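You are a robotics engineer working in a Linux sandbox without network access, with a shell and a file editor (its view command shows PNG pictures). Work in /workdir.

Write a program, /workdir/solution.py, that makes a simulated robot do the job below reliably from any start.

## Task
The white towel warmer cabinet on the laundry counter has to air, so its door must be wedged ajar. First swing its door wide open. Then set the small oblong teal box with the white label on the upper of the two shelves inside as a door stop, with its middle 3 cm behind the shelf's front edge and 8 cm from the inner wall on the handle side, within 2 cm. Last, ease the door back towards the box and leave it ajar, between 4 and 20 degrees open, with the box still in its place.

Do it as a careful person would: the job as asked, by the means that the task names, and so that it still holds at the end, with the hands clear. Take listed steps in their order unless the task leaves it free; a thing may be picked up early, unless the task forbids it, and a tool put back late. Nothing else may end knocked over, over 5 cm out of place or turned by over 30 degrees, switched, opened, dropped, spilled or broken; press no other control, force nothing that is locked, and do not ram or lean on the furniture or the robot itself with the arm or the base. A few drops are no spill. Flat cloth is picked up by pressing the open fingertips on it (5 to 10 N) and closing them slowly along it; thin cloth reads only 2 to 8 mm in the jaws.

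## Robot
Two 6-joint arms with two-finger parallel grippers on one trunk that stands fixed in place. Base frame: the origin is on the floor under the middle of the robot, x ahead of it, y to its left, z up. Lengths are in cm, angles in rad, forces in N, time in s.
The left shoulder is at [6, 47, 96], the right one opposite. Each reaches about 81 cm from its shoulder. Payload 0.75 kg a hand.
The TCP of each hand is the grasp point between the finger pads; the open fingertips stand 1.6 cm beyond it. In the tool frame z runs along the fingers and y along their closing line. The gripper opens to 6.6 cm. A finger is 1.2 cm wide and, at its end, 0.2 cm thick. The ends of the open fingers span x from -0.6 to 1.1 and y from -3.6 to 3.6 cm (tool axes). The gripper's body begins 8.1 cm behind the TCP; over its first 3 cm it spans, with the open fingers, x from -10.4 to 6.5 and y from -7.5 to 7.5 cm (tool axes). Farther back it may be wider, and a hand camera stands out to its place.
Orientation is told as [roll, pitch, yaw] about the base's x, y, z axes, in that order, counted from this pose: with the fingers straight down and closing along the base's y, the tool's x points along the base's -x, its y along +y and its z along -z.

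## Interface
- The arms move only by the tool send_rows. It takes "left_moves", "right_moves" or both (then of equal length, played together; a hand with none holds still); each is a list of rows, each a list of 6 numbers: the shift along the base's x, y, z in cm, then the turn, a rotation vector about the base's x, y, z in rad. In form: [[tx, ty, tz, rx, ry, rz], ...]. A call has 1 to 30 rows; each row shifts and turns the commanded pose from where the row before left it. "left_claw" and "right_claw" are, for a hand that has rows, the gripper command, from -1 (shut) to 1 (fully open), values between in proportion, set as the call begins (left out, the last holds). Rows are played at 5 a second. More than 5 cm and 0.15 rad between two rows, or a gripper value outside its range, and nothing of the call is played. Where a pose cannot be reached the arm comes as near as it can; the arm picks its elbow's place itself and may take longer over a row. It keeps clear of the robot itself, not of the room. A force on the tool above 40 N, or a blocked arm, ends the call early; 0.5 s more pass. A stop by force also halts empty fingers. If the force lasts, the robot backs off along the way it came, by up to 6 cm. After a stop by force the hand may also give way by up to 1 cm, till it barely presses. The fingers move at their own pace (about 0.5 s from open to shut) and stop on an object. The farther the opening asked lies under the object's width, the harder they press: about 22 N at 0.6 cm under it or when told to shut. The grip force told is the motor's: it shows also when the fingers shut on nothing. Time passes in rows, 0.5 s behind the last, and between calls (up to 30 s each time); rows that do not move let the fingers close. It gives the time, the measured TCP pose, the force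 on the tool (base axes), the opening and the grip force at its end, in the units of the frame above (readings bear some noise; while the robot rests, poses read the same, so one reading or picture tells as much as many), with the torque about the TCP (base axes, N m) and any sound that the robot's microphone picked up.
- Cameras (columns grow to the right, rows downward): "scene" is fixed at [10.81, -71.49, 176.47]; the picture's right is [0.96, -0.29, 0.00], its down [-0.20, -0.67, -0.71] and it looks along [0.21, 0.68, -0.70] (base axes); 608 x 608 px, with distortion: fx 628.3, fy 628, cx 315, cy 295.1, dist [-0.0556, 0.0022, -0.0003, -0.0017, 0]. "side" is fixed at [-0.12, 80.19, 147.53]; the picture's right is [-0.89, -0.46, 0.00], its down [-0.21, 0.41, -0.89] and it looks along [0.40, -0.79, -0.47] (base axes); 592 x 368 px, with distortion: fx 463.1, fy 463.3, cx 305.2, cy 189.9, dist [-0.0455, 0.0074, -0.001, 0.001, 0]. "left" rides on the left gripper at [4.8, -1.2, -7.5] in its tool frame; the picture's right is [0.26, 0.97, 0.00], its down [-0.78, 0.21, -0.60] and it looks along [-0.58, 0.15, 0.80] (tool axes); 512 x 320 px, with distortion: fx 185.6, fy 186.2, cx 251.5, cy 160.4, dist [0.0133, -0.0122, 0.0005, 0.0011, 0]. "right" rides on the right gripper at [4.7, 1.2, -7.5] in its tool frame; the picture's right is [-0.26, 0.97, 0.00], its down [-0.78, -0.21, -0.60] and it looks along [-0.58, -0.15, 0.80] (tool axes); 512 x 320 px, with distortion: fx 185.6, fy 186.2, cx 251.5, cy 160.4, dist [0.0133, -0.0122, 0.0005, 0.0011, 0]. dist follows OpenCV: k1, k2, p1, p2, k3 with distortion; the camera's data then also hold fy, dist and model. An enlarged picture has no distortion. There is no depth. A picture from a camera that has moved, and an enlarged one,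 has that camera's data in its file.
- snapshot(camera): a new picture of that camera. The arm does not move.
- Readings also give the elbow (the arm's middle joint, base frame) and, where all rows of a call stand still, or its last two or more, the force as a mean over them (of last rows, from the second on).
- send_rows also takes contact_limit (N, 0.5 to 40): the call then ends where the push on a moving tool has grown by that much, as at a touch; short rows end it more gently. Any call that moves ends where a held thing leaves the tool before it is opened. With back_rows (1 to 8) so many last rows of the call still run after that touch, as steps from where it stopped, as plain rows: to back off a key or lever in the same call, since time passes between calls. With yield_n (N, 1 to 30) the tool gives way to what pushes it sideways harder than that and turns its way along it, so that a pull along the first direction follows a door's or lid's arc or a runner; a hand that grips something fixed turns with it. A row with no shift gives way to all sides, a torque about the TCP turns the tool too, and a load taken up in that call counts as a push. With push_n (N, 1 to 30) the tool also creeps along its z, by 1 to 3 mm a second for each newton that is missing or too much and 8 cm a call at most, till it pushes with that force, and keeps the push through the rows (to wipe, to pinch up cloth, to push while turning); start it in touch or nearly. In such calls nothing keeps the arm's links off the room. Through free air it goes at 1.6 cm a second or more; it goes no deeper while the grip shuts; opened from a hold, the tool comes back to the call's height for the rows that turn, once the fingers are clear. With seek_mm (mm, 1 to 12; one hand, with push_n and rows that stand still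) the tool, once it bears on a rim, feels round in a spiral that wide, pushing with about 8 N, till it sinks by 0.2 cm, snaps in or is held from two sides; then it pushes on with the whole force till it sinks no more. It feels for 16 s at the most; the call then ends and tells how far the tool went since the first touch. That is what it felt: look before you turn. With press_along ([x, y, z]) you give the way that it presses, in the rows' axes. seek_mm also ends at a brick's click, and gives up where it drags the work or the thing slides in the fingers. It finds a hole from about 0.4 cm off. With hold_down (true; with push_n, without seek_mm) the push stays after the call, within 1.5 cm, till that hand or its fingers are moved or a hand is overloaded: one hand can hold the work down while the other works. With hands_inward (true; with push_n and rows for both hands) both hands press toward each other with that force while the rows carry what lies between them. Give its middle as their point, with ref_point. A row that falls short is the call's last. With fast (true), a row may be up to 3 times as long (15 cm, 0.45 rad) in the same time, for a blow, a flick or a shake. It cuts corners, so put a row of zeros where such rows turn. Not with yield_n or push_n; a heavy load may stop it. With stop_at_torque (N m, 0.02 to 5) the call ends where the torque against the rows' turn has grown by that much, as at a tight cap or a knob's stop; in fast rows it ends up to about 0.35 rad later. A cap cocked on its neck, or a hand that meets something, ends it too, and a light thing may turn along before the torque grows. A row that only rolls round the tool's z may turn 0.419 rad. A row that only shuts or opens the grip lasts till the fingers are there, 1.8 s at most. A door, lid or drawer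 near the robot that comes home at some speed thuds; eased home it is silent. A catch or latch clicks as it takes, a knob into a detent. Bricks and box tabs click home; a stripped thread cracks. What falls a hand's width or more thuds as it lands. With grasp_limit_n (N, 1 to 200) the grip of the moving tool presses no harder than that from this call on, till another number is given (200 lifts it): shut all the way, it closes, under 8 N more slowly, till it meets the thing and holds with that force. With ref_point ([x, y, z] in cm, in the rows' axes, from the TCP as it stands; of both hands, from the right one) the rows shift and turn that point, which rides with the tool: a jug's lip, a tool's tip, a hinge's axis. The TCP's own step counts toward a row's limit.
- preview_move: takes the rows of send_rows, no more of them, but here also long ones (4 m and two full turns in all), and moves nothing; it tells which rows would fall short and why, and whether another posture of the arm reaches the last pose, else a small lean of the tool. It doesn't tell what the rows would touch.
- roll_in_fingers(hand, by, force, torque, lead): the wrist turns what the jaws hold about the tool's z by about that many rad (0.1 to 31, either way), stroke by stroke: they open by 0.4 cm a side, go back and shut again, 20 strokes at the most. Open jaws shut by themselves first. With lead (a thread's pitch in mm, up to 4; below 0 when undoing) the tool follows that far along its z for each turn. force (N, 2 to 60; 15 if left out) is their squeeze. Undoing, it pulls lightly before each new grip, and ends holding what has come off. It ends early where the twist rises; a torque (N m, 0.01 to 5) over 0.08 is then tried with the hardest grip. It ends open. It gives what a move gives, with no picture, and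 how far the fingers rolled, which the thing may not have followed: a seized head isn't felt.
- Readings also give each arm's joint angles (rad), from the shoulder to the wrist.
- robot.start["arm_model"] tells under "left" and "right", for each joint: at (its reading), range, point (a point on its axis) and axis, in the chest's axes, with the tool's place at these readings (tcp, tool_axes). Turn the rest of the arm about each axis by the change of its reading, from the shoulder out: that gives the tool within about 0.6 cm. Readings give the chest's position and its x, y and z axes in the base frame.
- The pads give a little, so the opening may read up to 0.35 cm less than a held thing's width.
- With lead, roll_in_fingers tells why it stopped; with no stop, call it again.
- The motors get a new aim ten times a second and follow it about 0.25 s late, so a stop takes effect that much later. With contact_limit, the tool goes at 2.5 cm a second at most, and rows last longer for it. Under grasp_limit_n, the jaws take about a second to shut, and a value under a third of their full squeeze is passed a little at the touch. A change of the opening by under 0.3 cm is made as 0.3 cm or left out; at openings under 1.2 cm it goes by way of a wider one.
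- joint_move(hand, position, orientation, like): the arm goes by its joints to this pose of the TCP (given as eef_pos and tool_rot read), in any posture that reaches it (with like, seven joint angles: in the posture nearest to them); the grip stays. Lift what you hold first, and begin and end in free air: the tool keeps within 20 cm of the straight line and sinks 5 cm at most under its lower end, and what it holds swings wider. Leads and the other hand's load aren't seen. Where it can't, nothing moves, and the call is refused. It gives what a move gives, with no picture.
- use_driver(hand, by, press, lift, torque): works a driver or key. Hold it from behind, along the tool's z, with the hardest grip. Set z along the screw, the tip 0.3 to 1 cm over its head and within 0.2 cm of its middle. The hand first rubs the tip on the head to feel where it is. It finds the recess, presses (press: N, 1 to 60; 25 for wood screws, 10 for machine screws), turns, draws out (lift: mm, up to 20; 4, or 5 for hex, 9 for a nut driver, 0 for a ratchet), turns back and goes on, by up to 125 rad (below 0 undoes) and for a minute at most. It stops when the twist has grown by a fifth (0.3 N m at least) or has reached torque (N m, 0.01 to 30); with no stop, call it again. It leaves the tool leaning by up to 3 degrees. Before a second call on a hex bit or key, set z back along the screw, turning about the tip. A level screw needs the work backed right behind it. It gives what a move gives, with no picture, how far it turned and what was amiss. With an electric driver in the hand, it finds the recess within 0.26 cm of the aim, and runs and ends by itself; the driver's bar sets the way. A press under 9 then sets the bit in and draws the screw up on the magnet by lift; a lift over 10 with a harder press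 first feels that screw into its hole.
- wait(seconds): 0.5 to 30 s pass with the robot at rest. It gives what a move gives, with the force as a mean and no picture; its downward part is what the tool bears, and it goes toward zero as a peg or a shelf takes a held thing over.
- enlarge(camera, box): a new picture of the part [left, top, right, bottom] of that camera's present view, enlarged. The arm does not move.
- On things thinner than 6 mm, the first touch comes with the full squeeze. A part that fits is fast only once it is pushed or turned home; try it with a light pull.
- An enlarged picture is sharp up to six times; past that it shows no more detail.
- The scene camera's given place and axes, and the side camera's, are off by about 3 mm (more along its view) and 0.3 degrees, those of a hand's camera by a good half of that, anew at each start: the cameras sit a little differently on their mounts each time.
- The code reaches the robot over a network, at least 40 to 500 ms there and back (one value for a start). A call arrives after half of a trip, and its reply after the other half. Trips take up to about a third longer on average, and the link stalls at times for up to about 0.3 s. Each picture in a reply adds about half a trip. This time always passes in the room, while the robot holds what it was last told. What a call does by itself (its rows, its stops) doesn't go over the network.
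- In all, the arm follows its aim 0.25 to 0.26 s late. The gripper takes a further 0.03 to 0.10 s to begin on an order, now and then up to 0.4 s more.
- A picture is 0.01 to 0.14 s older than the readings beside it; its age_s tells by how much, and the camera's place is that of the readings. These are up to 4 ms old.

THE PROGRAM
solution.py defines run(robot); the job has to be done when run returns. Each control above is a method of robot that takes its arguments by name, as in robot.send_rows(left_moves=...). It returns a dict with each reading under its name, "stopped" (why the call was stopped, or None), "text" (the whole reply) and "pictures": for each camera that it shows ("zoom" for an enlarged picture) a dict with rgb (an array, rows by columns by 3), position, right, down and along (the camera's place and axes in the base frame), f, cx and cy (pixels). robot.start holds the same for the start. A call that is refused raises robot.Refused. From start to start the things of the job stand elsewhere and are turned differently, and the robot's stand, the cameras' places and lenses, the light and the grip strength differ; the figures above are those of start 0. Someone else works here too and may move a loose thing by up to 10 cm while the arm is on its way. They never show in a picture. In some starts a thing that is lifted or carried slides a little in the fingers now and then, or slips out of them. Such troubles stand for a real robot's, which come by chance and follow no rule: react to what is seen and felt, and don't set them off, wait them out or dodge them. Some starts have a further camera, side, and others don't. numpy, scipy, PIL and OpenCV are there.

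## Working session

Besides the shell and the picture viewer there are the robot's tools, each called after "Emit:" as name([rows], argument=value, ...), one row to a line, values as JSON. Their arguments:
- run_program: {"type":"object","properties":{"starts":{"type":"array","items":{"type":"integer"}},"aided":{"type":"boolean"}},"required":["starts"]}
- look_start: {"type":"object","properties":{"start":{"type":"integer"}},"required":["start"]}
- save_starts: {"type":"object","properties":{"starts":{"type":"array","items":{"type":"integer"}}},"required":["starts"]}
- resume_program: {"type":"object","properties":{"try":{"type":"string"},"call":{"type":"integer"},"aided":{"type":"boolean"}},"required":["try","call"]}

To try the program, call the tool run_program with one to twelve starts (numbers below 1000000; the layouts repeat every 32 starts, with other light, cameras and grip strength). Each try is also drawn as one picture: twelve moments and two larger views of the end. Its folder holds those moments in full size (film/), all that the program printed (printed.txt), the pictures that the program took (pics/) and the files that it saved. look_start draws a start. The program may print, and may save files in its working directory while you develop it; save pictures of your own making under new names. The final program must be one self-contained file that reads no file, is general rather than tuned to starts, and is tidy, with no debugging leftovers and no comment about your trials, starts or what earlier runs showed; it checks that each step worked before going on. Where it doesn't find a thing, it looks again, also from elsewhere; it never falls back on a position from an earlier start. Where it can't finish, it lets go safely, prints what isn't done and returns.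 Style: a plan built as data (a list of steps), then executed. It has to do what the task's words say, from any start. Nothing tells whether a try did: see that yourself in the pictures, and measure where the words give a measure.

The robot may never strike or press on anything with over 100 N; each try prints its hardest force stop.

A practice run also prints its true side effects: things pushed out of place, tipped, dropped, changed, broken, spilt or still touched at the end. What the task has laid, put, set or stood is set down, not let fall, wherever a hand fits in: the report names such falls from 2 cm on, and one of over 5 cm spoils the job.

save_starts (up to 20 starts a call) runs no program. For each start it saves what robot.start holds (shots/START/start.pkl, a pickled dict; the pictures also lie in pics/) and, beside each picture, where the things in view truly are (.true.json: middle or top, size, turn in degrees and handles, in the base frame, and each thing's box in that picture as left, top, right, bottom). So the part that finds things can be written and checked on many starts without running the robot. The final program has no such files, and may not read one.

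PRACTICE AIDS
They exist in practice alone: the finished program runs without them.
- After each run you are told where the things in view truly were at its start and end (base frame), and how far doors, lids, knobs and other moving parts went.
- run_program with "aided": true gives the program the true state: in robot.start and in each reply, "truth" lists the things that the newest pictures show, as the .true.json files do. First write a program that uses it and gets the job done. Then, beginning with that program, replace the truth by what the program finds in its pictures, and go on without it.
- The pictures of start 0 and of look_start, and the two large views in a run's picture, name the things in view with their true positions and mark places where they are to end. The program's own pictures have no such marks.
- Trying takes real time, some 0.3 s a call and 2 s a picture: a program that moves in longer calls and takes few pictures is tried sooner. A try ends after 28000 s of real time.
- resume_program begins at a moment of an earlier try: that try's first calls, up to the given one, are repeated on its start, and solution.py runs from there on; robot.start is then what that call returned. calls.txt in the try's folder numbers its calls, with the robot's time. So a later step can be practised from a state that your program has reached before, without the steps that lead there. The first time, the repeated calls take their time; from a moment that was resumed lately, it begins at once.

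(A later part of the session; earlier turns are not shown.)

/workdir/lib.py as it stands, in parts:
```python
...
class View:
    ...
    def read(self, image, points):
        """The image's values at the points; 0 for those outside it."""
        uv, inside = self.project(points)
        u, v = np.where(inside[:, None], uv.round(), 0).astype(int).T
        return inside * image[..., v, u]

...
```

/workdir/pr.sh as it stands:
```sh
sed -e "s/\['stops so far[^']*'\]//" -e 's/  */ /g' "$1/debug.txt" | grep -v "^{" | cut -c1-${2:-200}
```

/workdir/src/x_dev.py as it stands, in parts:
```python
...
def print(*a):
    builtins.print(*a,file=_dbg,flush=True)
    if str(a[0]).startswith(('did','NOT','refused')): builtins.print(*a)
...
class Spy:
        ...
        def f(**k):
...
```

View /workdir/runs/018_start13/film.png

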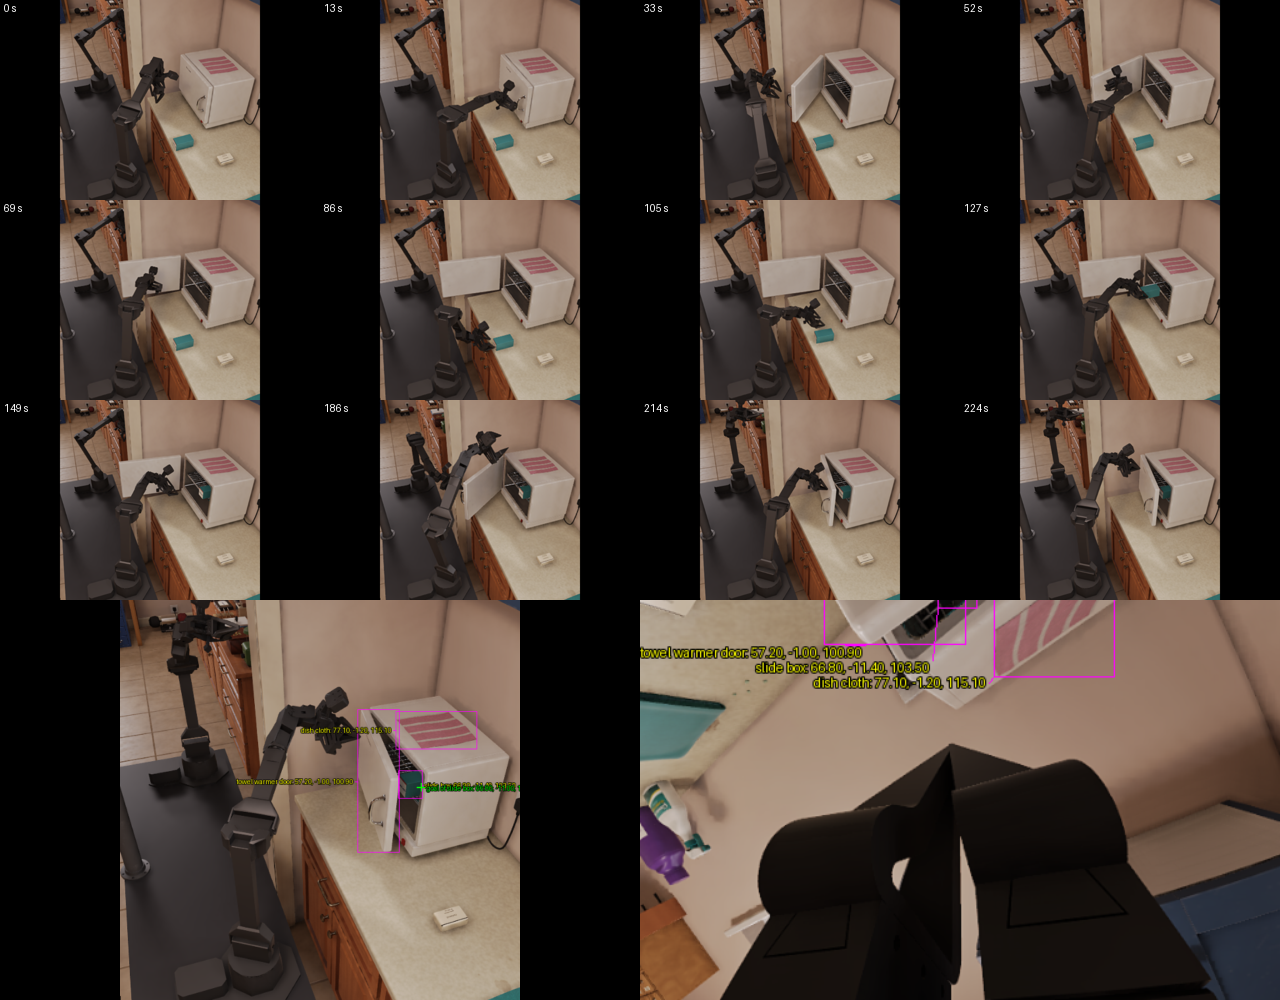

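```bash
cd /workdir && sh pr.sh runs/018_start13 190
```

```text
 cabinet [58.23 19.62] 0.14 merit 364 lead 364 [59.9, 19.8, 98.0]
done: find the cabinet
 #3 t7 r 10 [ 41.6 -23.2 111.8] F [11 12 7] w 6.6 0.0 [ 0.7 -0.2 1.9 -0.4 0.7 0.5] 
 look #4 [-0.75 -1.31 -0.26] [ 0.1 4.5 -2.4] merit 132
 #5 t10 r 5 [ 45.7 -20.9 109.9] F [-6 -4 1] w 6.6 0.1 [ 0.7 -0.1 1.9 -0.5 0.5 0.6] 
 look #6 [-0.4 0.1 -0.32] [-0.1 -0.4 0.3] merit 92
 #7 t13 r 5 [ 49.9 -19.1 105.5] F [-13 -9 -2] w 6.6 0.1 [ 0.6 0.1 1.8 -0.5 0.4 0.6] 
 look #8 [-0.39 0.2 -0.27] [ 0.1 -0.7 0.3] merit 103
 #9 t16 r 3 [ 52.6 -18.2 103.8] F [-14 -9 -1] w 6.6 0.1 [ 0.6 0.2 1.7 -0.5 0.4 0.6] 
 #10 t17 r 4 [ 55. -17.2 101.4] F [-14 -10 -1] w 6.6 0.0 [ 0.6 0.3 1.7 -0.5 0.4 0.6] 
 #11 t19 r 6 [ 55.1 -17.1 101.5] F [-10 -7 2] w 1.06 32.7 [ 0.6 0.3 1.7 -0.5 0.4 0.6] 
 #12 t23 r 12 [ 50.4 -16. 101.2] F [12 9 4] w 1.06 32.9 [ 0.7 0.2 1.8 -0.9 0.5 1.1] 
 #13 t26 r 11 [ 37.9 -10.8 100.8] F [ -2 -11 -2] w 1.06 32.8 [ 1.2 0.2 1.7 -1. 1.1 1.7] 
 #14 t28 r 11 [ 28.8 -2.6 100.7] F [ 0 -23 -3] w 1.06 32.8 [ 1.4 0.6 1.2 -0.9 1.7 1.9] 
 #15 t31 r 6 [ 28.5 -2.5 101. ] F [ -2 -10 0] w 6.58 0.0 [ 1.4 0.6 1.1 -0.9 1.7 1.9] 
 #16 t33 r 6 [ 23.7 0.1 105.4] F [ 1 -31 -8] w 6.58 0.0 [ 1.5 0.7 0.8 -0.9 1.9 1.8] 
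 door #18 46.0 lead 125 expected 46.0 true 46.0
done: pull the door open by its handle
 plan push 4.0 right [ 33. 111.5 0.6] [50. 15. 0.] 96
 #19 t39 r 6 [ 23.7 0.2 105.5] F [ 0 -12 -1] w 0.0 25.8 [ 1.5 0.7 0.8 -0.9 1.9 1.7] 
 #20 t44 r 18 [ 34.4 -17.3 110.9] F [3 2 8] w 0.0 26.0 [ 0.7 0.1 1.3 0.3 1.7 -0. ] 
 #21 t48 r 17 [ 41.7 -7.7 110.2] F [-21 -11 -5] w 0.0 26.1 [ 0.5 0.5 1.1 1.3 1.6 -1.6] 
 #22 t52 r 18 [ 31.5 4. 108.8] F [14 13 0] w 0.0 25.8 [ 0.8 0.4 1.4 1.3 1. -1.7] 
 #23 t56 r 17 [ 26.6 17.8 110.7] F [ -9 -22 -3] w 0.0 25.9 [ 1.1 0.6 1.1 1.2 0.6 -1.3] 
 door #25 94.0 lead 95 expected 92.8 true 93.7
 #26 t60 r 3 [ 26.2 18.9 111.1] F [ -9 -23 -4] w 0.0 26.2 [ 1.1 0.6 1.1 1.1 0.5 -1.3] 
 #27 t61 r 4 [ 26.8 15.7 108.9] F [12 24 1] w 0.0 25.7 [ 1.1 0.5 1.2 1.3 0.6 -1.5] 
 door #29 95.5 lead 91 expected 96.0 true 95.5
done: swing the door wide open
 #30 t66 r 6 [ 26.7 15.6 109. ] F [ 6 14 -3] w 6.6 0.1 [ 1.1 0.5 1.2 1.3 0.6 -1.5] 
 #31 t68 r 11 [ 32.3 2.9 103.1] F [11 21 1] w 6.6 0.0 [1.1 0.3 1.4 0. 0.9 0.1] 
 #32 t72 r 11 [ 42.8 -9.2 111. ] F [10 18 5] w 6.6 0.0 [ 1.1 0.2 1.4 -0.9 1.1 1.2] 
 look #33 [-0. 0.17 -0.2 ] [-0.6 -0.8 -0.2] merit 94
done: look at the shelf
 door #35 95.5 lead 92 expected 95.5 true 95.5
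 search box #35 (array([ 41.8 , -28.64, 83.51]), 0, 0) merit 244 ([43.4, -28.6, 83.7], -90.0, 0)
done: find the box
 plan pick 2.2 right [-3.6 -0. -0.2] dip 35
 #36 t79 r 13 [ 26.5 -27.8 92.4] F [ 6 14 -5] w 6.6 0.1 [ 1.3 -0.2 2.7 -1.3 0.9 2.2] 
 look #37 [0.36 0.05 0.6 ] [-0.1 -0.1 -0. ] merit 72
 box #37 [ 42.5 -28.61 83.6 ] yaw 0.2 pitch -0.2 merit 92 ([43.4, -28.6, 83.7], -90.0, 0)
 #38 t83 r 8 [ 30.8 -27.6 87.6] F [-9 -9 4] w 6.6 0.2 [ 1.1 0. 2.6 -1.7 0.8 2.5] 
 look #39 [0.43 0.15 0.41] [0.6 0.2 0. ] merit 56
 box #39 [ 42.43 -28.56 83.78] yaw 0.6 pitch -0.3 merit 77 ([43.4, -28.6, 83.7], -90.0, 0)
 #40 t86 r 4 [ 33.6 -27.1 85.6] F [-8 -9 6] w 6.6 0.1 [ 1. 0.1 2.6 -1.8 0.7 2.6] 
 look #41 [ 0.12 -0.15 0.15] [-0.6 0.1 -0.1] merit 48
 box #41 [ 42.37 -28.6 83.81] yaw 0.6 pitch -0.4 merit 63 ([43.4, -28.6, 83.7], -90.0, 0)
 #42 t89 r 5 [ 35.7 -27.3 84. ] F [-9 -8 5] w 6.6 0.0 [ 0.9 0.2 2.6 -2. 0.7 2.7] 
 #43 t91 r 5 [ 38.1 -27.3 82.4] F [-9 -7 6] w 6.6 0.0 [ 0.9 0.3 2.5 -2.1 0.7 2.7] 
 #44 t93 r 6 [ 38.2 -27.2 82.4] F [-7 -7 5] w 5.52 32.7 [ 0.9 0.3 2.5 -2.1 0.7 2.7] 
 held #45 [-3.49 0. -0.28] dip 34.7 -> [ 42.39 -28.45 83.93] yaw 0.6 pitch -0.1 merit 22 ([43.5, -28.5, 83.8], -90.0, 0)
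 #46 t96 r 5 [ 38.2 -27.2 85.2] F [ -1 1 -13] w 5.52 33.3 [ 0.8 0.2 2.5 -1.9 0.6 2.5] 
 held #47 [-3.49 -0. -0.32] dip 35.2 -> [ 42.19 -28.66 86.59] yaw 0.7 pitch 0.7 merit 54 ([43.3, -28.7, 86.4], -90.0, 1)
done: pick up the box
 #48 t99 r 15 [ 42.9 -19.2 94. ] F [0 0 1] w 0.0 23.1 [ 0.9 0.2 2.1 -1.4 0.6 1.9] ['stopped in row 7 (right hand): the held thing left the tool; the commanded pose is now the measured one']
did not work: set the box on the upper shelf
 door #51 95.5 lead 109 expected 95.5 true 95.5
 search box #51 (array([ 44.26, -23.82, 83.54]), -5, 0) merit 251 ([45.9, -23.8, 83.7], -96.0, 0)
done: find the box
 plan pick 2.3 right [-3.6 -0. -0.2] dip 35
 #52 t105 r 6 [ 42.9 -19.2 94. ] F [-1 -1 0] w 6.56 0.2 [ 0.9 0.2 2.1 -1.4 0.6 1.9] 
 #53 t107 r 6 [ 29.2 -20.5 90.4] F [ 5 14 -7] w 6.56 0.0 [ 1.3 0.1 2.4 -1.3 1. 2.3] 
 look #54 [ 0.21 -0. 0.14] [ 0.4 0.3 -0.1] merit 52
 box #54 [ 44.78 -23.79 83.76] yaw -5.1 pitch -0.0 merit 81 ([45.9, -23.8, 83.7], -96.0, 0)
 #55 t110 r 6 [ 33.4 -21.6 88.2] F [ -6 -10 5] w 6.56 0.0 [ 1.2 0.2 2.4 -1.4 0.8 2.3] 
 look #56 [ 0.4 -0.1 0.25] [0.3 0.2 0.1] merit 41
 box #56 [ 44.97 -23.78 83.77] yaw -5.1 pitch -0.4 merit 81 ([45.9, -23.8, 83.7], -96.0, 0)
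 #57 t113 r 4 [ 36.4 -21.4 85.7] F [ -8 -10 6] w 6.56 0.2 [ 1.1 0.3 2.3 -1.6 0.8 2.4] 
 look #58 [-0.07 -0.15 -0.04] [-0.2 0.4 0. ] merit 33
 box #58 [ 44.9 -23.82 83.84] yaw -5.1 pitch -0.4 merit 60 ([45.9, -23.8, 83.7], -96.0, 0)
 #59 t116 r 5 [ 38.5 -21.6 84.2] F [ -9 -11 5] w 6.56 0.1 [ 1. 0.3 2.3 -1.7 0.7 2.5] 
 #60 t118 r 5 [ 40.8 -22. 82.4] F [-10 -9 5] w 6.56 0.1 [ 0.9 0.4 2.2 -1.7 0.7 2.5] 
 #61 t120 r 6 [ 40.9 -21.9 82.4] F [-6 -8 6] w 5.52 33.5 [ 0.9 0.4 2.2 -1.7 0.7 2.5] 
 held #62 [-3.48 0. -0.36] dip 35.2 -> [ 44.82 -23.78 83.95] yaw -5.5 pitch -0.4 merit 22 ([46.0, -23.8, 83.8], -95.0, 0)
 #63 t123 r 5 [ 40.9 -22. 85.1] F [ 2 4 -12] w 5.52 33.4 [ 0.9 0.3 2.2 -1.6 0.7 2.3] 
 held #64 [-3.45 0. -0.36] dip 35.4 -> [ 44.63 -23.96 86.42] yaw -5.2 pitch 0.4 merit 54 ([45.8, -24.0, 86.2], -95.0, 2)
done: pick up the box
 #65 t127 r 13 [ 49.2 -9.2 106.2] F [-10 -17 -6] w 5.52 32.6 [ 0.9 0.3 1.4 -1. 0.9 1.3] 
 held #66 [-3.47 -0. -0.43] dip 35.4 -> [ 52.32 -10.97 106.58] yaw 0.1 pitch -0.6 merit 51 ([53.6, -10.9, 106.3], -90.0, 1)
 #67 t129 r 1 [ 48.9 -9.2 106.2] F [4 3 3] w 5.52 32.7 [ 0.9 0.3 1.4 -1. 0.9 1.3] 
 #68 t130 r 1 [ 48.6 -9.5 104.9] F [ 4 10 4] w 5.52 32.9 [ 0.9 0.3 1.4 -1. 0.9 1.3] 
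 #69 t131 r 1 [ 48.6 -9.5 105. ] F [-6 -9 -6] w 5.52 33.0 [ 0.9 0.3 1.4 -1. 0.9 1.3] 
 #70 t135 r 14 [ 62.2 -9.8 106.1] F [-23 -22 -10] w 5.52 32.9 [ 0.7 0.7 0.9 -0.8 0.9 1. ] 
 held #71 [-3.47 -0. -0.39] dip 35.8 -> [ 65.06 -11.03 106.08] yaw 0.5 pitch -0.7 merit 50 ([66.4, -11.2, 105.8], -89.0, 1)
 #72 t137 r 2 [ 62.5 -9.8 105. ] F [-7 -7 0] w 5.52 33.3 [ 0.7 0.7 0.9 -0.8 0.9 1. ] 
 held #73 [-3.45 -0. -0.34] dip 35.7 -> [ 65.3 -11.09 104.93] yaw 0.1 pitch -0.3 merit 50 ([66.6, -11.2, 104.7], -90.0, 1)
 #74 t139 r 2 [ 62.6 -9.8 103.8] F [17 18 12] w 5.52 33.0 [ 0.7 0.7 0.9 -0.8 0.8 1. ] 
 #75 t140 r 1 [ 62.6 -9.8 103.8] F [10 10 8] w 5.52 33.2 [ 0.7 0.7 0.9 -0.8 0.8 1. ] 
 #76 t142 r 6 [ 62.4 -9.8 103.1] F [9 9 9] w 6.6 0.1 [ 0.7 0.7 0.9 -0.8 0.8 1. ] 
 #77 t146 r 12 [ 55.4 -9.5 106.1] F [19 18 1] w 6.6 0.1 [ 0.8 0.5 1.1 -0.8 0.9 1.1] 
done: set the box on the upper shelf
 #78 t148 r 6 [ 42.6 -9.3 110.6] F [12 18 4] w 6.6 0.1 [ 1.1 0.2 1.4 -0.9 1.1 1.3] 
 look #79 [-0.02 -0.03 -0.31] [-1. -0.4 -0. ] merit 99
 box #79 [ 65.32 -11.38 103.6 ] yaw 0.8 pitch -0.1 merit 68 ([66.8, -11.4, 103.5], -89.0, 0)
done: check the box's place
 door #81 95.5 lead 91 expected 95.5 true 95.5
 plan push 3.4 left [ 39. 111.5 0. ] [25. 15. 0.] 24
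 #82 t157 r 16 [ 39.8 -22.9 146.5] F [ -5 -2 -12] w 6.6 0.1 [ 0.9 -0.2 1.1 -0.9 0.8 1.2] 
 #83 t160 l 6 [ 28.6 55.2 116.1] F [-1 0 -1] w 0.0 26.0 [-0.3 -0.3 1.6 -0. 1.9 -0.3] 
 #84 t173 l 17 [ 21.9 53.7 120.7] F [ 6 -2 7] w 0.0 26.2 [ 0.9 -1. 2.1 -1.1 1.9 1.1] 
 #85 t177 l 17 [ 20.5 30. 111.8] F [1 5 6] w 0.0 25.8 [ 1.9 -1. 2.6 -1.3 1.4 1.6] 
 #86 t182 l 20 [ 19.7 12.3 110.9] F [-3 11 -3] w 0.0 25.6 [ 1.6 -0.4 2.3 -1.5 0.8 1.8] 
 #87 t186 l 19 [ 26.4 -3.4 110.7] F [-3 15 -3] w 0.0 25.5 [ 1.4 0.1 1.8 -1.5 0.6 1.7] 
 #88 t191 l 19 [ 38.8 -14.9 110.3] F [-7 25 -4] w 0.0 25.7 [ 1.2 0.7 0.9 -1.1 0.7 1.2] 
 door #90 29.0 lead 118 expected 27.1 true 29.2
 #91 t194 l 5 [ 35.8 -12.3 109.6] F [ 7 -24 2] w 0.0 25.8 [ 1.3 0.5 1.2 -1.3 0.6 1.4] 
 door #93 29.0 lead 131 expected 29.0 true 29.2
 plan push 3.6 right [ 33. 111.5 0. ] [-50. 35. 0.] 11
 #94 t200 l 10 [ 27.7 -1.5 130.3] F [ 3 -16 7] w 0.0 26.2 [ 1.4 -0. 1.4 -1.3 0.6 1.5] 
 #95 t203 l 10 [ 19.3 9.3 150. ] F [ 4 -1 -9] w 0.0 26.0 [ 1.6 -0.2 1.1 -1.2 0.8 1.3] 
 #96 t206 r 6 [ 39.6 -23.3 147.2] F [ 1 -1 -2] w 0.0 24.9 [ 0.9 -0.2 1.1 -0.9 0.8 1.2] 
 #97 t210 r 17 [ 37.8 -5. 112.3] F [3 2 5] w 0.0 25.1 [ 1.2 0.2 1.4 -1. 1.2 1.4] 
 #98 t214 r 16 [ 49.5 -10.6 111. ] F [-12 -20 -10] w 0.0 25.6 [ 1. 0.4 1.1 -0.9 1.2 1.3] 
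 door #100 13.5 lead 118 expected 14.2 true 13.8
 #101 t217 r 4 [ 51.1 -10.8 111.7] F [-14 -19 -10] w 0.0 24.9 [ 0.9 0.4 1.1 -0.9 1.2 1.2] 
 #102 t219 r 4 [ 47.6 -9.2 110.2] F [14 22 6] w 0.0 25.2 [ 1. 0.4 1.2 -0.9 1.2 1.3] 
 door #104 11.0 lead 128 expected 11.0 true 11.2
done: ease the door back until it is ajar
 #105 t224 r 9 [ 41.6 -15.9 129.2] F [ 0 -2 -10] w 0.0 25.4 [ 1. 0. 1.2 -0.9 1.2 1.3] 
 door #107 11.0 lead 138 expected 11.0 true 11.2
done: clear the hands
END {'left': (array([0., 0., 0., 0., 0., 0.]), array([0., 0., 0.])), 'right': (array([-0. , -0.2, 0.1, 1.4, 3.8, 1.5]), array([-0.1, -0.5, 0.3]))} cpu 48
```

```bash
cd /workdir && cat > stat.py <<'EOF'
import sys,re,glob,pickle,os
import numpy as np
for d in sys.argv[1:]:
    t=open(d+'/debug.txt').read()
    cams=sorted({f.split('_')[-1][:-4] for f in os.listdir(d+'/pics') if f.endswith('.png')})
    cab=re.search(r'cabinet .* merit (\d+) lead (-?\d+)',t).groups()
    doors=[(float(a),float(l),float(tr) if tr!='None' else np.nan) for a,l,tr in re.findall(r'door #\d+ ([-\d.]+) lead (-?\d+) expected [-\d.]+ true (\S+)',t)]
    doors=np.array(doors)
    looks=[int(x) for x in re.findall(r'look #.* merit (-?\d+)',t)]
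    boxes=[int(x) for x in re.findall(r'  box #.* merit (-?\d+)',t)]
    sb=[int(x) for x in re.findall(r'search box #.* merit (-?\d+)',t)]
    held=[int(x) for x in re.findall(r'held #.* merit (-?\d+)',t)]
    F=[(np.linalg.norm([float(v) for v in f.split()]),n) for n,f in re.findall(r'#(\d+) t\d+ .* F \[([-\d ]+)\]',t)]
    push=re.findall(r'plan push ([-\d.]+) (\w)\w+ .* (\d+)\n',t)
    print(d[5:],'side' if 'side' in cams else 'NOSIDE','cab',cab,'doorlead',doors[:,1].min(),'derr %.1f'%np.nanmax(abs(doors[:,0]-doors[:,2])),'look',min(looks),'box',sorted(boxes)[:2],'sb',min(sb),'held',sorted(held)[:3],'F %.0f #%s'%max(F),' '.join('%s%s>%s'%(b,a,c) for a,b,c in push), re.search(r'cpu \d+',t).group())
EOF
mv stat.py rstat.py; python rstat.py runs/016_* runs/017_* runs/018_* runs/019_*
```

```text
016_start1 side cab ('327', '327') doorlead 40.0 derr 0.9 look 52 box [54, 65] sb 248 held [25, 28, 48] F 32 #52 r4.0>96 l3.5>37 r3.2>11 cpu 46
016_start26 side cab ('283', '283') doorlead 58.0 derr 0.3 look 37 box [61, 64] sb 129 held [25, 28, 44] F 37 #78 r4.0>96 l3.5>44 r3.5>11 cpu 40
016_start29 side cab ('258', '258') doorlead 42.0 derr 1.6 look 68 box [29, 65] sb 114 held [22, 46, 46] F 30 #10 l3.5>96 l2.4>11 cpu 31
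016_start8 side cab ('203', '69') doorlead 69.0 derr 1.4 look 56 box [42, 42] sb 140 held [25, 42, 44] F 29 #10 l3.8>96 l3.2>11 cpu 26
017_start10 side cab ('315', '315') doorlead 35.0 derr 0.7 look 48 box [62, 65] sb 248 held [24, 44, 48] F 29 #49 r4.0>96 l3.4>31 r3.2>11 cpu 31
017_start2 side cab ('307', '307') doorlead 63.0 derr 0.7 look 47 box [63, 63] sb 160 held [24, 47, 50] F 26 #15 r4.0>96 l3.5>37 r3.5>11 cpu 33
017_start3 side cab ('313', '313') doorlead 66.0 derr 0.6 look 44 box [62, 65] sb 219 held [26, 40, 41] F 28 #68 r4.0>96 l3.3>24 r4.0>11 cpu 34
017_start4 side cab ('301', '301') doorlead 76.0 derr 0.9 look 45 box [61, 66] sb 202 held [26, 43, 47] F 32 #56 r4.0>96 l3.5>31 l3.2>11 cpu 37
017_start5 side cab ('290', '290') doorlead 34.0 derr 0.8 look 64 box [42, 64] sb 129 held [21, 24, 42] F 36 #89 l3.5>96 l2.3>11 cpu 36
017_start6 side cab ('334', '334') doorlead 54.0 derr 0.5 look 48 box [63, 65] sb 226 held [24, 46, 49] F 35 #58 r4.0>96 l3.4>37 r3.5>11 cpu 32
017_start7 side cab ('277', '277') doorlead 24.0 derr 0.9 look 73 box [41, 42] sb 201 held [27, 42, 44] F 34 #75 l3.5>96 l2.4>11 cpu 30
017_start9 side cab ('257', '126') doorlead 52.0 derr 1.3 look 84 box [41, 62] sb 171 held [23, 47, 49] F 30 #72 l3.5>96 l2.5>11 cpu 27
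018_start11 side cab ('314', '314') doorlead 80.0 derr 0.4 look 49 box [62, 64] sb 255 held [27, 48, 50] F 29 #53 r4.0>96 l3.5>31 r3.5>11 cpu 41
018_start12 side cab ('303', '162') doorlead 88.0 derr 0.2 look 43 box [20, 65] sb 163 held [22, 46, 49] F 39 #66 r4.0>96 l3.4>24 r4.0>11 cpu 46
018_start13 side cab ('364', '364') doorlead 91.0 derr 0.3 look 33 box [60, 63] sb 244 held [22, 22, 50] F 33 #70 r4.0>96 l3.4>24 r3.6>11 cpu 48
018_start14 side cab ('294', '294') doorlead 55.0 derr 0.6 look 54 box [67, 69] sb 237 held [26, 48, 49] F 34 #57 r4.0>96 l3.4>24 r3.9>11 cpu 34
018_start15 side cab ('281', '281') doorlead 93.0 derr 0.3 look 50 box [58, 65] sb 251 held [24, 48, 49] F 35 #55 r4.0>96 l3.3>24 r4.0>11 cpu 44
018_start16 side cab ('263', '263') doorlead 61.0 derr 0.9 look 42 box [34, 63] sb 128 held [24, 50, 51] F 32 #58 r4.0>96 l3.5>37 r3.5>11 cpu 41
018_start17 side cab ('382', '382') doorlead 60.0 derr 0.4 look 53 box [64, 65] sb 305 held [23, 47, 51] F 38 #54 r4.0>96 l3.5>37 r3.2>11 cpu 34
018_start4 side cab ('301', '301') doorlead 60.0 derr 1.1 look 46 box [63, 65] sb 203 held [26, 49, 49] F 35 #56 r4.0>96 l3.5>31 l3.2>11 cpu 34
019_start18 side cab ('344', '344') doorlead 67.0 derr 0.5 look 47 box [64, 64] sb 230 held [25, 44, 46] F 29 #16 r4.0>96 l3.5>37 r3.5>11 cpu 37
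019_start19 side cab ('362', '362') doorlead 97.0 derr 0.5 look 48 box [33, 36] sb 209 held [22, 46, 51] F 35 #59 r4.0>96 l3.4>24 r4.0>11 cpu 49
019_start20 side cab ('320', '320') doorlead 74.0 derr 0.2 look 47 box [63, 64] sb 136 held [27, 47, 48] F 30 #50 r4.0>96 l3.4>24 r4.0>11 cpu 38
019_start21 side cab ('350', '350') doorlead 76.0 derr 0.2 look 46 box [62, 68] sb 264 held [26, 49, 53] F 32 #57 r4.0>96 l3.5>50 r3.5>11 cpu 36
019_start22 side cab ('328', '142') doorlead 73.0 derr 0.4 look 69 box [41, 63] sb 187 held [24, 51, 51] F 27 #10 l3.5>96 l2.5>11 cpu 37
019_start23 side cab ('351', '351') doorlead 70.0 derr 0.8 look 48 box [62, 64] sb 154 held [24, 51, 52] F 40 #56 r4.0>96 l3.5>44 r3.5>11 cpu 37
019_start24 side cab ('350', '350') doorlead 62.0 derr 0.4 look 49 box [64, 71] sb 215 held [25, 46, 48] F 34 #58 r4.0>96 l3.5>44 r3.5>11 cpu 43
019_start25 side cab ('305', '305') doorlead 65.0 derr 0.4 look 36 box [31, 64] sb 183 held [25, 46, 46] F 35 #57 r4.0>96 l3.5>37 r3.5>11 cpu 43
019_start27 side cab ('295', '295') doorlead 62.0 derr 0.5 look 44 box [68, 68] sb 126 held [27, 48, 49] F 31 #50 r4.0>96 l3.5>37 r3.5>11 cpu 38
019_start28 side cab ('358', '358') doorlead 70.0 derr 0.7 look 43 box [63, 68] sb 268 held [27, 42, 46] F 33 #52 r4.0>96 l3.4>24 r4.0>11 cpu 39
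019_start30 side cab ('414', '414') doorlead 81.0 derr 0.4 look 46 box [65, 69] sb 271 held [25, 43, 46] F 34 #57 r4.0>96 l3.3>24 r4.0>11 cpu 37
019_start31 side cab ('258', '258') doorlead 51.0 derr 0.8 look 73 box [64, 65] sb 242 held [22, 49, 50] F 30 #72 l3.5>96 l2.4>11 cpu 29
```

```bash
cd /workdir && for d in runs/019_start19 runs/018_start16 runs/019_start25 runs/018_start12; do echo == $d; sh pr.sh $d 170 | sed -n '/look at the shelf/,/done: pick up/p'; done; for d in runs/016_start8 runs/017_start7 runs/017_start9 runs/019_start22 runs/017_start5; do echo == $d;  sh pr.sh $d 170 | grep -E "^ box|done|did"|sed -n '/find the box/,/check the box/p'; done
```

```text
== runs/019_start19
done: look at the shelf
 door #34 96.5 lead 97 expected 96.5 true 96.0
 search box #34 (array([ 44.39, -27.58, 83.43]), -180, 1) merit 227 ([44.2, -27.8, 83.7], -90.0, 0)
done: find the box
 plan pick 2.3 right [-3.6 -0. -0.2] dip 35
 #35 t68 r 12 [ 29.2 -29.5 92.4] F [ 6 10 -4] w 6.58 0.0 [ 1.2 -0.2 2.6 -1.4 0.9 2.3] 
 look #36 [ 0.01 -0.37 0.2 ] [-0.4 0.1 -0.3] merit 77
 box #36 [ 44.52 -27.27 83.35] yaw 0.6 pitch 0.1 merit 91 ([44.2, -27.8, 83.7], -90.0, 0)
 #37 t70 r 7 [ 33.4 -28.1 88.7] F [-8 -7 3] w 6.58 0.0 [ 1. 0. 2.6 -1.7 0.8 2.5] 
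 look #38 [ 0.06 -0.11 0.07] [-0.1 -0.1 -0.4] merit 59
 box #38 [ 43.84 -27.19 83.81] yaw 0.7 pitch 0.8 merit 36 ([46.4, -33.4, 83.8], -87.0, 0)
 #39 t73 r 3 [ 35.5 -27.7 87.1] F [-8 -8 5] w 6.58 0.1 [ 1. 0.1 2.5 -1.8 0.7 2.6] 
 look #40 [0.05 0.03 0.03] [-0. -0. -0.3] merit 54
 box #40 [ 41.65 -27.69 83.73] yaw 0.7 pitch 0.9 merit 33 ([46.8, -34.4, 83.7], -87.0, 0)
 #41 t76 r 7 [ 29.7 -27.9 91.1] F [ 6 10 -6] w 6.58 0.0 [ 1.2 -0.1 2.6 -1.4 0.9 2.4] 
did not work: pick up the box
 door #43 96.0 lead 106 expected 96.5 true 96.0
 search box #43 (array([ 46.98, -34.24, 83.38]), 3, 0) merit 209 ([46.8, -34.4, 83.7], -87.0, 0)
done: find the box
 plan pick 1.9 right [-3.6 0. 0.6] dip 40
 #44 t80 r 4 [ 32.5 -35.4 93.5] F [ 7 10 -1] w 6.58 0.1 [ 0.8 -0.4 2.7 -1.3 0.5 1.9] 
 look #45 [ 0.2 -0.02 0.11] [-0.1 0.1 -0.1] merit 67
 box #45 [ 47.17 -34.09 83.37] yaw 3.4 pitch -0.0 merit 100 ([46.8, -34.4, 83.7], -87.0, 0)
 #46 t83 r 6 [ 36. -35.4 89.6] F [-11 -4 2] w 6.58 0.1 [ 0.6 -0.2 2.7 -1.9 0.4 2.4] 
 look #47 [0.36 0.11 0.22] [0.7 0.7 0. ] merit 49
 box #47 [ 47.11 -34.09 83.46] yaw 3.2 pitch -0.2 merit 88 ([46.8, -34.4, 83.7], -87.0, 0)
 #48 t86 r 4 [ 38.6 -34.9 87.9] F [-9 -4 5] w 6.58 0.1 [ 0.6 -0. 2.6 -2.1 0.5 2.6] 
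 look #49 [ 0.19 -0.03 -0.02] [-0. 0. -0.2] merit 48
 box #49 [ 47.02 -34.1 83.47] yaw 3.1 pitch -0.2 merit 80 ([46.8, -34.4, 83.7], -87.0, 0)
 #50 t88 r 5 [ 41. -34.9 86. ] F [-10 -4 5] w 6.58 0.0 [ 0.5 0.1 2.6 -2.3 0.5 2.7] 
 #51 t90 r 5 [ 43.3 -34.7 84.4] F [-8 -5 6] w 6.58 0.1 [ 0.5 0.2 2.5 -2.4 0.5 2.8] 
 #52 t92 r 6 [ 43.4 -34.7 84.3] F [-7 -2 4] w 5.53 33.1 [ 0.5 0.2 2.5 -2.4 0.5 2.8] 
 held #53 [-3.4 -0. 0.68] dip 39.6 -> [ 47.05 -34.1 83.54] yaw 2.7 pitch -0.2 merit 22 ([46.9, -34.3, 83.8], -88.0, 0)
 #54 t94 r 4 [ 43. -34.9 87. ] F [ -3 1 -11] w 5.53 32.6 [ 0.5 0.1 2.5 -2.1 0.4 2.5] 
 held #55 [-3.38 -0. 0.68] dip 39.2 -> [ 46.6 -34.33 86.13] yaw 2.8 pitch 1.7 merit 54 ([46.4, -34.5, 86.4], -88.0, 1)
done: pick up the box
== runs/018_start16
done: look at the shelf
 door #35 96.0 lead 73 expected 96.0 true 96.9
 search box #35 (array([ 44.16, -27.43, 83.93]), 1, -1) merit 269 ([44.0, -27.3, 83.7], -90.0, 0)
done: find the box
 plan pick 2.3 right [-3.6 -0. -0.2] dip 35
 #36 t83 r 12 [ 27.5 -27.4 93.6] F [ 5 11 -4] w 6.59 0.1 [ 1.3 -0.2 2.6 -1.3 0.9 2.2] 
 look #37 [-0.01 -0.11 0.17] [-0.1 0.5 0.4] merit 76
 box #37 [ 45.1 -26.96 83.61] yaw -0.0 pitch 0.1 merit 92 ([44.0, -27.3, 83.7], -90.0, 0)
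 #38 t87 r 8 [ 32.8 -26.2 88.5] F [-6 -7 4] w 6.59 0.1 [ 1.1 0. 2.6 -1.7 0.8 2.5] 
 look #39 [-0.14 -0.24 0.37] [ 0.4 -0.1 0.4] merit 51
 box #39 [ 45.11 -26.98 83.99] yaw 0.0 pitch 0.5 merit 34 ([45.4, -33.0, 83.7], -89.0, 0)
 #40 t90 r 5 [ 28.2 -26.2 91.3] F [ 6 10 -7] w 6.59 0.0 [ 1.3 -0.1 2.6 -1.4 0.9 2.3] 
did not work: pick up the box
 door #42 96.0 lead 61 expected 96.0 true 96.9
 search box #42 (array([ 46.07, -34.22, 83.68]), 1, -1) merit 128 ([45.7, -34.4, 83.7], -89.0, 0)
done: find the box
 plan pick 1.9 right [-3.6 0. 0.6] dip 40
 #43 t96 r 4 [ 30.5 -33.7 93.8] F [ 4 10 -3] w 6.59 0.1 [ 0.9 -0.5 2.7 -1.3 0.7 1.9] 
 look #44 [-0.1 0.05 -0.06] [ 0.3 0.6 -0. ] merit 56
 box #44 [ 46.85 -33.98 83.62] yaw 1.0 pitch 0.1 merit 97 ([45.7, -34.4, 83.7], -89.0, 0)
 #45 t100 r 7 [ 34.9 -33.4 89.9] F [-9 -5 2] w 6.59 0.0 [ 0.8 -0.2 2.7 -1.8 0.5 2.3] 
 look #46 [-0.13 0.4 0.18] [ 1. 0.9 -0.1] merit 44
 box #46 [ 46.7 -34. 83.72] yaw 1.1 pitch -0.1 merit 92 ([45.7, -34.4, 83.7], -89.0, 0)
 #47 t103 r 4 [ 37.2 -33.1 88. ] F [-9 -5 3] w 6.59 0.1 [ 0.7 -0. 2.6 -2. 0.5 2.4] 
 look #48 [ 0.16 0.13 -0.11] [ 0.1 0.1 -0.2] merit 42
 box #48 [ 46.54 -34.01 83.74] yaw 1.1 pitch -0.0 merit 87 ([45.7, -34.4, 83.7], -89.0, 0)
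 #49 t106 r 5 [ 39.3 -33.2 85.8] F [-7 -4 6] w 6.59 0.1 [ 0.6 0.1 2.6 -2.2 0.5 2.6] 
 #50 t108 r 5 [ 41.6 -33. 84.1] F [-8 -3 6] w 6.59 0.0 [ 0.6 0.2 2.5 -2.3 0.5 2.7] 
 #51 t110 r 6 [ 41.8 -33.2 84.1] F [-6 -4 1] w 5.55 26.1 [ 0.6 0.2 2.5 -2.3 0.5 2.7] 
 held #52 [-3.4 0. 0.52] dip 39.9 -> [ 46.52 -34.21 83.93] yaw 0.3 pitch -0.0 merit 24 ([45.8, -34.6, 83.8], -89.0, 0)
 #53 t113 r 5 [ 41.4 -33.3 87. ] F [ 1 0 -8] w 5.55 26.2 [ 0.6 0.1 2.5 -2. 0.4 2.4] 
 held #54 [-3.43 -0. 0.5 ] dip 39.8 -> [ 46.09 -34.31 86.65] yaw 0.3 pitch 1.5 merit 58 ([45.4, -34.6, 86.5], -89.0, 1)
done: pick up the box
== runs/019_start25
done: look at the shelf
 door #34 96.0 lead 100 expected 96.0 true 96.1
 search box #34 (array([ 45.64, -28.38, 83.33]), 1, -1) merit 201 ([45.0, -28.3, 83.7], -90.0, 0)
done: find the box
 plan pick 2.3 right [-3.6 -0. -0.2] dip 35
 #35 t71 r 12 [ 30.1 -27.7 93.4] F [ 5 12 -4] w 6.6 0.0 [ 1.2 -0.2 2.6 -1.5 0.9 2.2] 
 look #36 [ 0.55 -0.02 0.44] [ 0.1 0.2 -0.1] merit 78
 box #36 [ 45.84 -28.2 83.57] yaw 0.6 pitch -0.3 merit 94 ([45.0, -28.3, 83.7], -90.0, 0)
 #37 t74 r 7 [ 34.1 -26.7 88.8] F [-8 -7 5] w 6.6 0.1 [ 1. 0. 2.6 -1.8 0.8 2.5] 
 look #38 [-0.08 -0.05 0.09] [-0.2 0.4 0.1] merit 61
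 box #38 [ 44.93 -29.44 83.74] yaw 0.9 pitch -0.9 merit 31 ([44.3, -34.8, 83.7], -91.0, 0)
 #39 t77 r 5 [ 30.6 -26.6 91.2] F [ 8 11 -7] w 6.6 0.1 [ 1.2 -0.1 2.6 -1.6 0.8 2.3] 
did not work: pick up the box
 door #41 96.0 lead 115 expected 96.0 true 96.1
 search box #41 (array([ 45.12, -34.87, 83.25]), 0, -1) merit 183 ([44.3, -34.8, 83.7], -91.0, 0)
done: find the box
 plan pick 1.4 right [-3.6 0. 0.6] dip 40
 #42 t81 r 4 [ 30.6 -33.6 93.7] F [ 5 13 -3] w 6.6 0.1 [ 0.9 -0.4 2.7 -1.4 0.7 2. ] 
 look #43 [ 0.04 -0.18 0.15] [-0.1 0.5 0.1] merit 64
 box #43 [ 45.09 -34.74 83.63] yaw -0.4 pitch -0.2 merit 100 ([44.3, -34.8, 83.7], -91.0, 0)
 #44 t84 r 6 [ 33.9 -33.6 90.4] F [-10 -8 3] w 6.6 0.1 [ 0.8 -0.2 2.7 -1.7 0.6 2.3] 
 look #45 [0.28 0.5 0.29] [ 0.8 0.7 -0.2] merit 41
 box #45 [ 45.05 -34.78 83.62] yaw -0.6 pitch -0.2 merit 93 ([44.3, -34.8, 83.7], -91.0, 0)
 #46 t87 r 4 [ 36.3 -32.9 88. ] F [-8 -7 5] w 6.6 0.1 [ 0.7 -0.1 2.7 -2. 0.6 2.5] 
 look #47 [-0.01 0.05 -0.12] [-0. 0.4 0. ] merit 36
 box #47 [ 44.92 -34.96 83.69] yaw -0.7 pitch -0.2 merit 85 ([44.3, -34.8, 83.7], -91.0, 0)
 #48 t90 r 5 [ 38.5 -32.9 86.3] F [-9 -5 6] w 6.6 0.2 [ 0.7 0.1 2.6 -2.1 0.6 2.6] 
 #49 t92 r 6 [ 40.8 -32.8 84.1] F [-9 -4 8] w 6.6 0.1 [ 0.6 0.2 2.5 -2.3 0.6 2.7] 
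 #50 t94 r 6 [ 40.9 -32.8 84.1] F [-7 -4 6] w 5.54 30.1 [ 0.6 0.2 2.5 -2.3 0.6 2.8] 
 held #51 [-3.36 0. 0.33] dip 39.8 -> [ 44.88 -34.87 83.81] yaw -0.7 pitch -0.2 merit 25 ([44.5, -34.9, 83.8], -90.0, 0)
 #52 t96 r 5 [ 40.8 -33.4 87. ] F [ -1 1 -13] w 5.54 30.0 [ 0.6 0.1 2.5 -2.1 0.5 2.5] 
 held #53 [-3.28 -0. 0.3 ] dip 39.9 -> [ 44.59 -35.35 86.61] yaw -1.0 pitch 1.0 merit 55 ([44.2, -35.5, 86.6], -91.0, 2)
done: pick up the box
== runs/018_start12
done: look at the shelf
 door #34 96.0 lead 107 expected 96.0 true 96.2
 search box #34 (array([ 46.14, -25.02, 83.46]), 0, 0) merit 163 ([46.1, -25.2, 83.7], -90.0, 0)
done: find the box
 plan pick 2.3 right [-3.6 -0. -0.2] dip 35
 #35 t78 r 11 [ 31.9 -27.2 92.6] F [ 7 10 -4] w 6.6 0.0 [ 1.1 -0.1 2.5 -1.4 0.9 2.2] 
 look #36 [0.36 0.06 0.33] [ 0.2 0.3 -0.1] merit 63
 box #36 [ 46.65 -24.83 83.69] yaw 0.8 pitch -0.6 merit 91 ([46.1, -25.2, 83.7], -90.0, 0)
 #37 t82 r 7 [ 36.4 -26.8 88.8] F [-8 -8 3] w 6.6 0.1 [ 1. 0.1 2.5 -1.7 0.8 2.4] 
 look #38 [-0.11 -0.07 0.49] [0.1 0.3 0.2] merit 51
 box #38 [ 46.65 -24.8 83.79] yaw 0.5 pitch -0.7 merit 80 ([46.1, -25.2, 83.7], -90.0, 0)
 #39 t85 r 4 [ 39.2 -26.2 86.9] F [-8 -8 4] w 6.6 0.1 [ 0.9 0.2 2.4 -1.8 0.8 2.5] 
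 look #40 [ 0.2 -0. -0.18] [-0.4 0.3 -0.2] merit 47
 box #40 [ 48.15 -24.63 83.23] yaw 0.5 pitch -0.7 merit 20 ([45.1, -33.0, 83.7], -89.0, 0)
 #41 t89 r 8 [ 32.4 -26. 91.1] F [ 7 10 -6] w 6.6 0.0 [ 1.1 -0. 2.5 -1.4 0.9 2.3] 
did not work: pick up the box
 door #43 96.0 lead 112 expected 96.0 true 96.2
 search box #43 (array([ 45.22, -32.84, 83.46]), 2, 0) merit 241 ([45.1, -33.0, 83.7], -89.0, 0)
done: find the box
 plan pick 1.4 right [-3.6 -0. -0.2] dip 40
 #44 t94 r 4 [ 31.6 -34.4 92.6] F [ 6 10 -2] w 6.6 0.2 [ 0.9 -0.4 2.7 -1.4 0.7 2. ] 
 look #45 [0.25 0.32 0.19] [ 0.6 0.9 -0.1] merit 47
 box #45 [ 45.73 -32.61 83.67] yaw 1.7 pitch -0.6 merit 95 ([45.1, -33.0, 83.7], -89.0, 0)
 #46 t97 r 6 [ 35.6 -34.8 89.2] F [-9 -6 3] w 6.6 0.1 [ 0.7 -0.1 2.7 -1.8 0.6 2.3] 
 look #47 [ 0.15 0.05 -0.08] [-0.1 0.4 -0.1] merit 43
 box #47 [ 45.65 -32.61 83.7 ] yaw 1.6 pitch -0.7 merit 88 ([45.1, -33.0, 83.7], -89.0, 0)
 #48 t100 r 4 [ 38.3 -34. 87.5] F [-10 -5 2] w 6.6 0.0 [ 0.7 0. 2.6 -2. 0.6 2.5] 
 look #49 [ 0.08 -0.03 -0.11] [-0.1 0.7 -0.2] merit 45
 box #49 [ 45.56 -32.59 83.83] yaw 1.7 pitch -0.7 merit 80 ([45.1, -33.0, 83.7], -89.0, 0)
 #50 t103 r 5 [ 40.5 -33.8 85.5] F [-8 -7 5] w 6.6 0.0 [ 0.6 0.1 2.6 -2.2 0.6 2.6] 
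 #51 t105 r 5 [ 42.8 -33.9 83.9] F [-9 -4 7] w 6.6 0.1 [ 0.6 0.2 2.5 -2.3 0.6 2.7] 
 #52 t107 r 6 [ 43.1 -33.8 83.9] F [-4 -1 6] w 5.52 33.2 [ 0.6 0.2 2.5 -2.3 0.6 2.7] 
 held #53 [-3.53 -0. -0.21] dip 39.6 -> [ 45.63 -32.51 83.89] yaw 1.7 pitch -0.7 merit 22 ([45.3, -33.1, 83.8], -88.0, 0)
 #54 t109 r 4 [ 42.7 -34.2 86.6] F [ -2 -1 -11] w 5.52 33.2 [ 0.6 0.1 2.5 -2.1 0.5 2.5] 
 held #55 [-3.53 0. -0.22] dip 39.5 -> [ 45.3 -32.81 86.67] yaw 1.7 pitch 0.6 merit 54 ([45.0, -33.4, 86.6], -88.0, 1)
done: pick up the box
== runs/016_start8
done: find the box
 box #35 [49.55 -2.86 83.15] yaw -0.9 pitch -0.5 merit 73 ([49.1, -2.7, 83.7], -90.0, 0)
 box #37 [49.77 -2.59 83.32] yaw -0.8 pitch -0.4 merit 44 ([49.1, -2.7, 83.7], -90.0, 0)
 box #39 [49.34 -2.62 83.44] yaw -0.8 pitch -0.5 merit 42 ([49.1, -2.7, 83.7], -90.0, 0)
 box #41 [49.56 -2.57 83.5 ] yaw -0.7 pitch -0.6 merit 42 ([49.1, -2.7, 83.7], -90.0, 0)
done: pick up the box
done: set the box on the upper shelf
 box #63 [ 71.74 13.51 103.47] yaw -0.8 pitch 1.1 merit 63 ([71.9, 13.9, 103.5], -90.0, 0)
done: check the box's place
== runs/017_start7
done: find the box
 box #38 [45.17 -2.24 83.51] yaw -0.4 pitch -0.7 merit 79 ([44.8, -2.2, 83.7], -90.0, 0)
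 box #40 [45.19 -2.14 83.6 ] yaw -0.8 pitch -0.5 merit 67 ([44.8, -2.2, 83.7], -90.0, 0)
 box #42 [45.18 -2.17 83.73] yaw -0.8 pitch -0.4 merit 42 ([44.8, -2.2, 83.7], -90.0, 0)
 box #44 [45.11 -2.15 83.82] yaw -0.6 pitch -0.5 merit 41 ([44.8, -2.2, 83.7], -90.0, 0)
done: pick up the box
done: set the box on the upper shelf
 box #64 [ 66.79 13.95 103.19] yaw 0.0 pitch 2.0 merit 66 ([66.9, 14.0, 103.5], -89.0, 0)
done: check the box's place
== runs/017_start9
done: find the box
 box #36 [46.71 -2.47 83.16] yaw -0.4 pitch -0.4 merit 81 ([45.7, -2.8, 83.7], -90.0, 0)
 box #38 [46.86 -2.22 83.17] yaw -0.9 pitch -0.3 merit 62 ([45.7, -2.8, 83.7], -90.0, 0)
 box #40 [46.83 -2.12 83.29] yaw -0.8 pitch -0.2 merit 41 ([45.7, -2.8, 83.7], -90.0, 0)
done: pick up the box
done: set the box on the upper shelf
 box #61 [ 67.55 13.98 103.38] yaw -0.7 pitch 0.8 merit 67 ([67.1, 13.5, 103.5], -90.0, 0)
done: check the box's place
== runs/019_start22
done: find the box
 box #36 [45.72 -3.2 84.05] yaw -0.8 pitch -0.4 merit 74 ([45.7, -2.8, 83.7], -90.0, 0)
 box #38 [45.84 -3.04 83.97] yaw -1.3 pitch -0.2 merit 63 ([45.7, -2.8, 83.7], -90.0, 0)
 box #40 [45.75 -2.93 83.95] yaw -1.2 pitch -0.1 merit 41 ([45.7, -2.8, 83.7], -90.0, 0)
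done: pick up the box
done: set the box on the upper shelf
 box #61 [ 66.64 13.96 102.94] yaw -0.2 pitch 2.0 merit 66 ([66.8, 14.0, 103.5], -90.0, 0)
done: check the box's place
== runs/017_start5
done: find the box
 box #35 [46.16 -3.25 83.39] yaw -0.5 pitch -0.4 merit 81 ([45.7, -3.4, 83.7], -90.0, 0)
 box #37 [46.21 -3.09 83.43] yaw -1.2 pitch -0.2 merit 64 ([45.7, -3.4, 83.7], -90.0, 0)
 box #39 [46.11 -3.07 83.61] yaw -1.0 pitch -0.0 merit 42 ([45.7, -3.4, 83.7], -90.0, 0)
done: pick up the box
did not work: set the box on the upper shelf
done: find the box
 box #52 [42.87 1.02 83.64] yaw 12.7 pitch -0.3 merit 87 ([42.4, 0.6, 83.7], -77.0, 0)
 box #54 [42.6 1. 83.8] yaw 13.0 pitch -0.3 merit 81 ([42.4, 0.6, 83.7], -77.0, 0)
 box #56 [42.64 1. 83.85] yaw 12.8 pitch -0.4 merit 65 ([42.4, 0.6, 83.7], -77.0, 0)
done: pick up the box
done: set the box on the upper shelf
 box #78 [ 66.79 14.02 103.36] yaw -1.5 pitch 1.9 merit 67 ([67.1, 13.8, 103.5], -91.0, 0)
done: check the box's place
```

Emit:
save_starts(starts=[100,133,166,199,232,265,298,331,364,397,430,463,496,529,562,595,628,661,694,727])

```text
shots/100: start.pkl, pics/000_scene.true.json, pics/000_right.true.json, pics/000_left.true.json, pics/000_side.true.json
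shots/133: start.pkl, pics/000_scene.true.json, pics/000_right.true.json, pics/000_left.true.json, pics/000_side.true.json
shots/166: start.pkl, pics/000_scene.true.json, pics/000_right.true.json, pics/000_left.true.json, pics/000_side.true.json
shots/199: start.pkl, pics/000_scene.true.json, pics/000_right.true.json, pics/000_left.true.json, pics/000_side.true.json
shots/232: start.pkl, pics/000_scene.true.json, pics/000_right.true.json, pics/000_left.true.json, pics/000_side.true.json
shots/265: start.pkl, pics/000_scene.true.json, pics/000_right.true.json, pics/000_left.true.json, pics/000_side.true.json
shots/298: start.pkl, pics/000_scene.true.json, pics/000_right.true.json, pics/000_left.true.json, pics/000_side.true.json
shots/331: start.pkl, pics/000_scene.true.json, pics/000_right.true.json, pics/000_left.true.json, pics/000_side.true.json
shots/364: start.pkl, pics/000_scene.true.json, pics/000_right.true.json, pics/000_left.true.json, pics/000_side.true.json
shots/397: start.pkl, pics/000_scene.true.json, pics/000_right.true.json, pics/000_left.true.json, pics/000_side.true.json
shots/430: start.pkl, pics/000_scene.true.json, pics/000_right.true.json, pics/000_left.true.json, pics/000_side.true.json
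shots/463: start.pkl, pics/000_scene.true.json, pics/000_right.true.json, pics/000_left.true.json, pics/000_side.true.json
shots/496: start.pkl, pics/000_scene.true.json, pics/000_right.true.json, pics/000_left.true.json, pics/000_side.true.json
shots/529: start.pkl, pics/000_scene.true.json, pics/000_right.true.json, pics/000_left.true.json, pics/000_side.true.json
shots/562: start.pkl, pics/000_scene.true.json, pics/000_right.true.json, pics/000_left.true.json, pics/000_side.true.json
shots/595: start.pkl, pics/000_scene.true.json, pics/000_right.true.json, pics/000_left.true.json, pics/000_side.true.json
shots/628: start.pkl, pics/000_scene.true.json, pics/000_right.true.json, pics/000_left.true.json, pics/000_side.true.json
shots/661: start.pkl, pics/000_scene.true.json, pics/000_right.true.json, pics/000_left.true.json, pics/000_side.true.json
shots/694: start.pkl, pics/000_scene.true.json, pics/000_right.true.json, pics/000_left.true.json, pics/000_side.true.json
shots/727: start.pkl, pics/000_scene.true.json, pics/000_right.true.json, pics/000_left.true.json, pics/000_side.true.json
```

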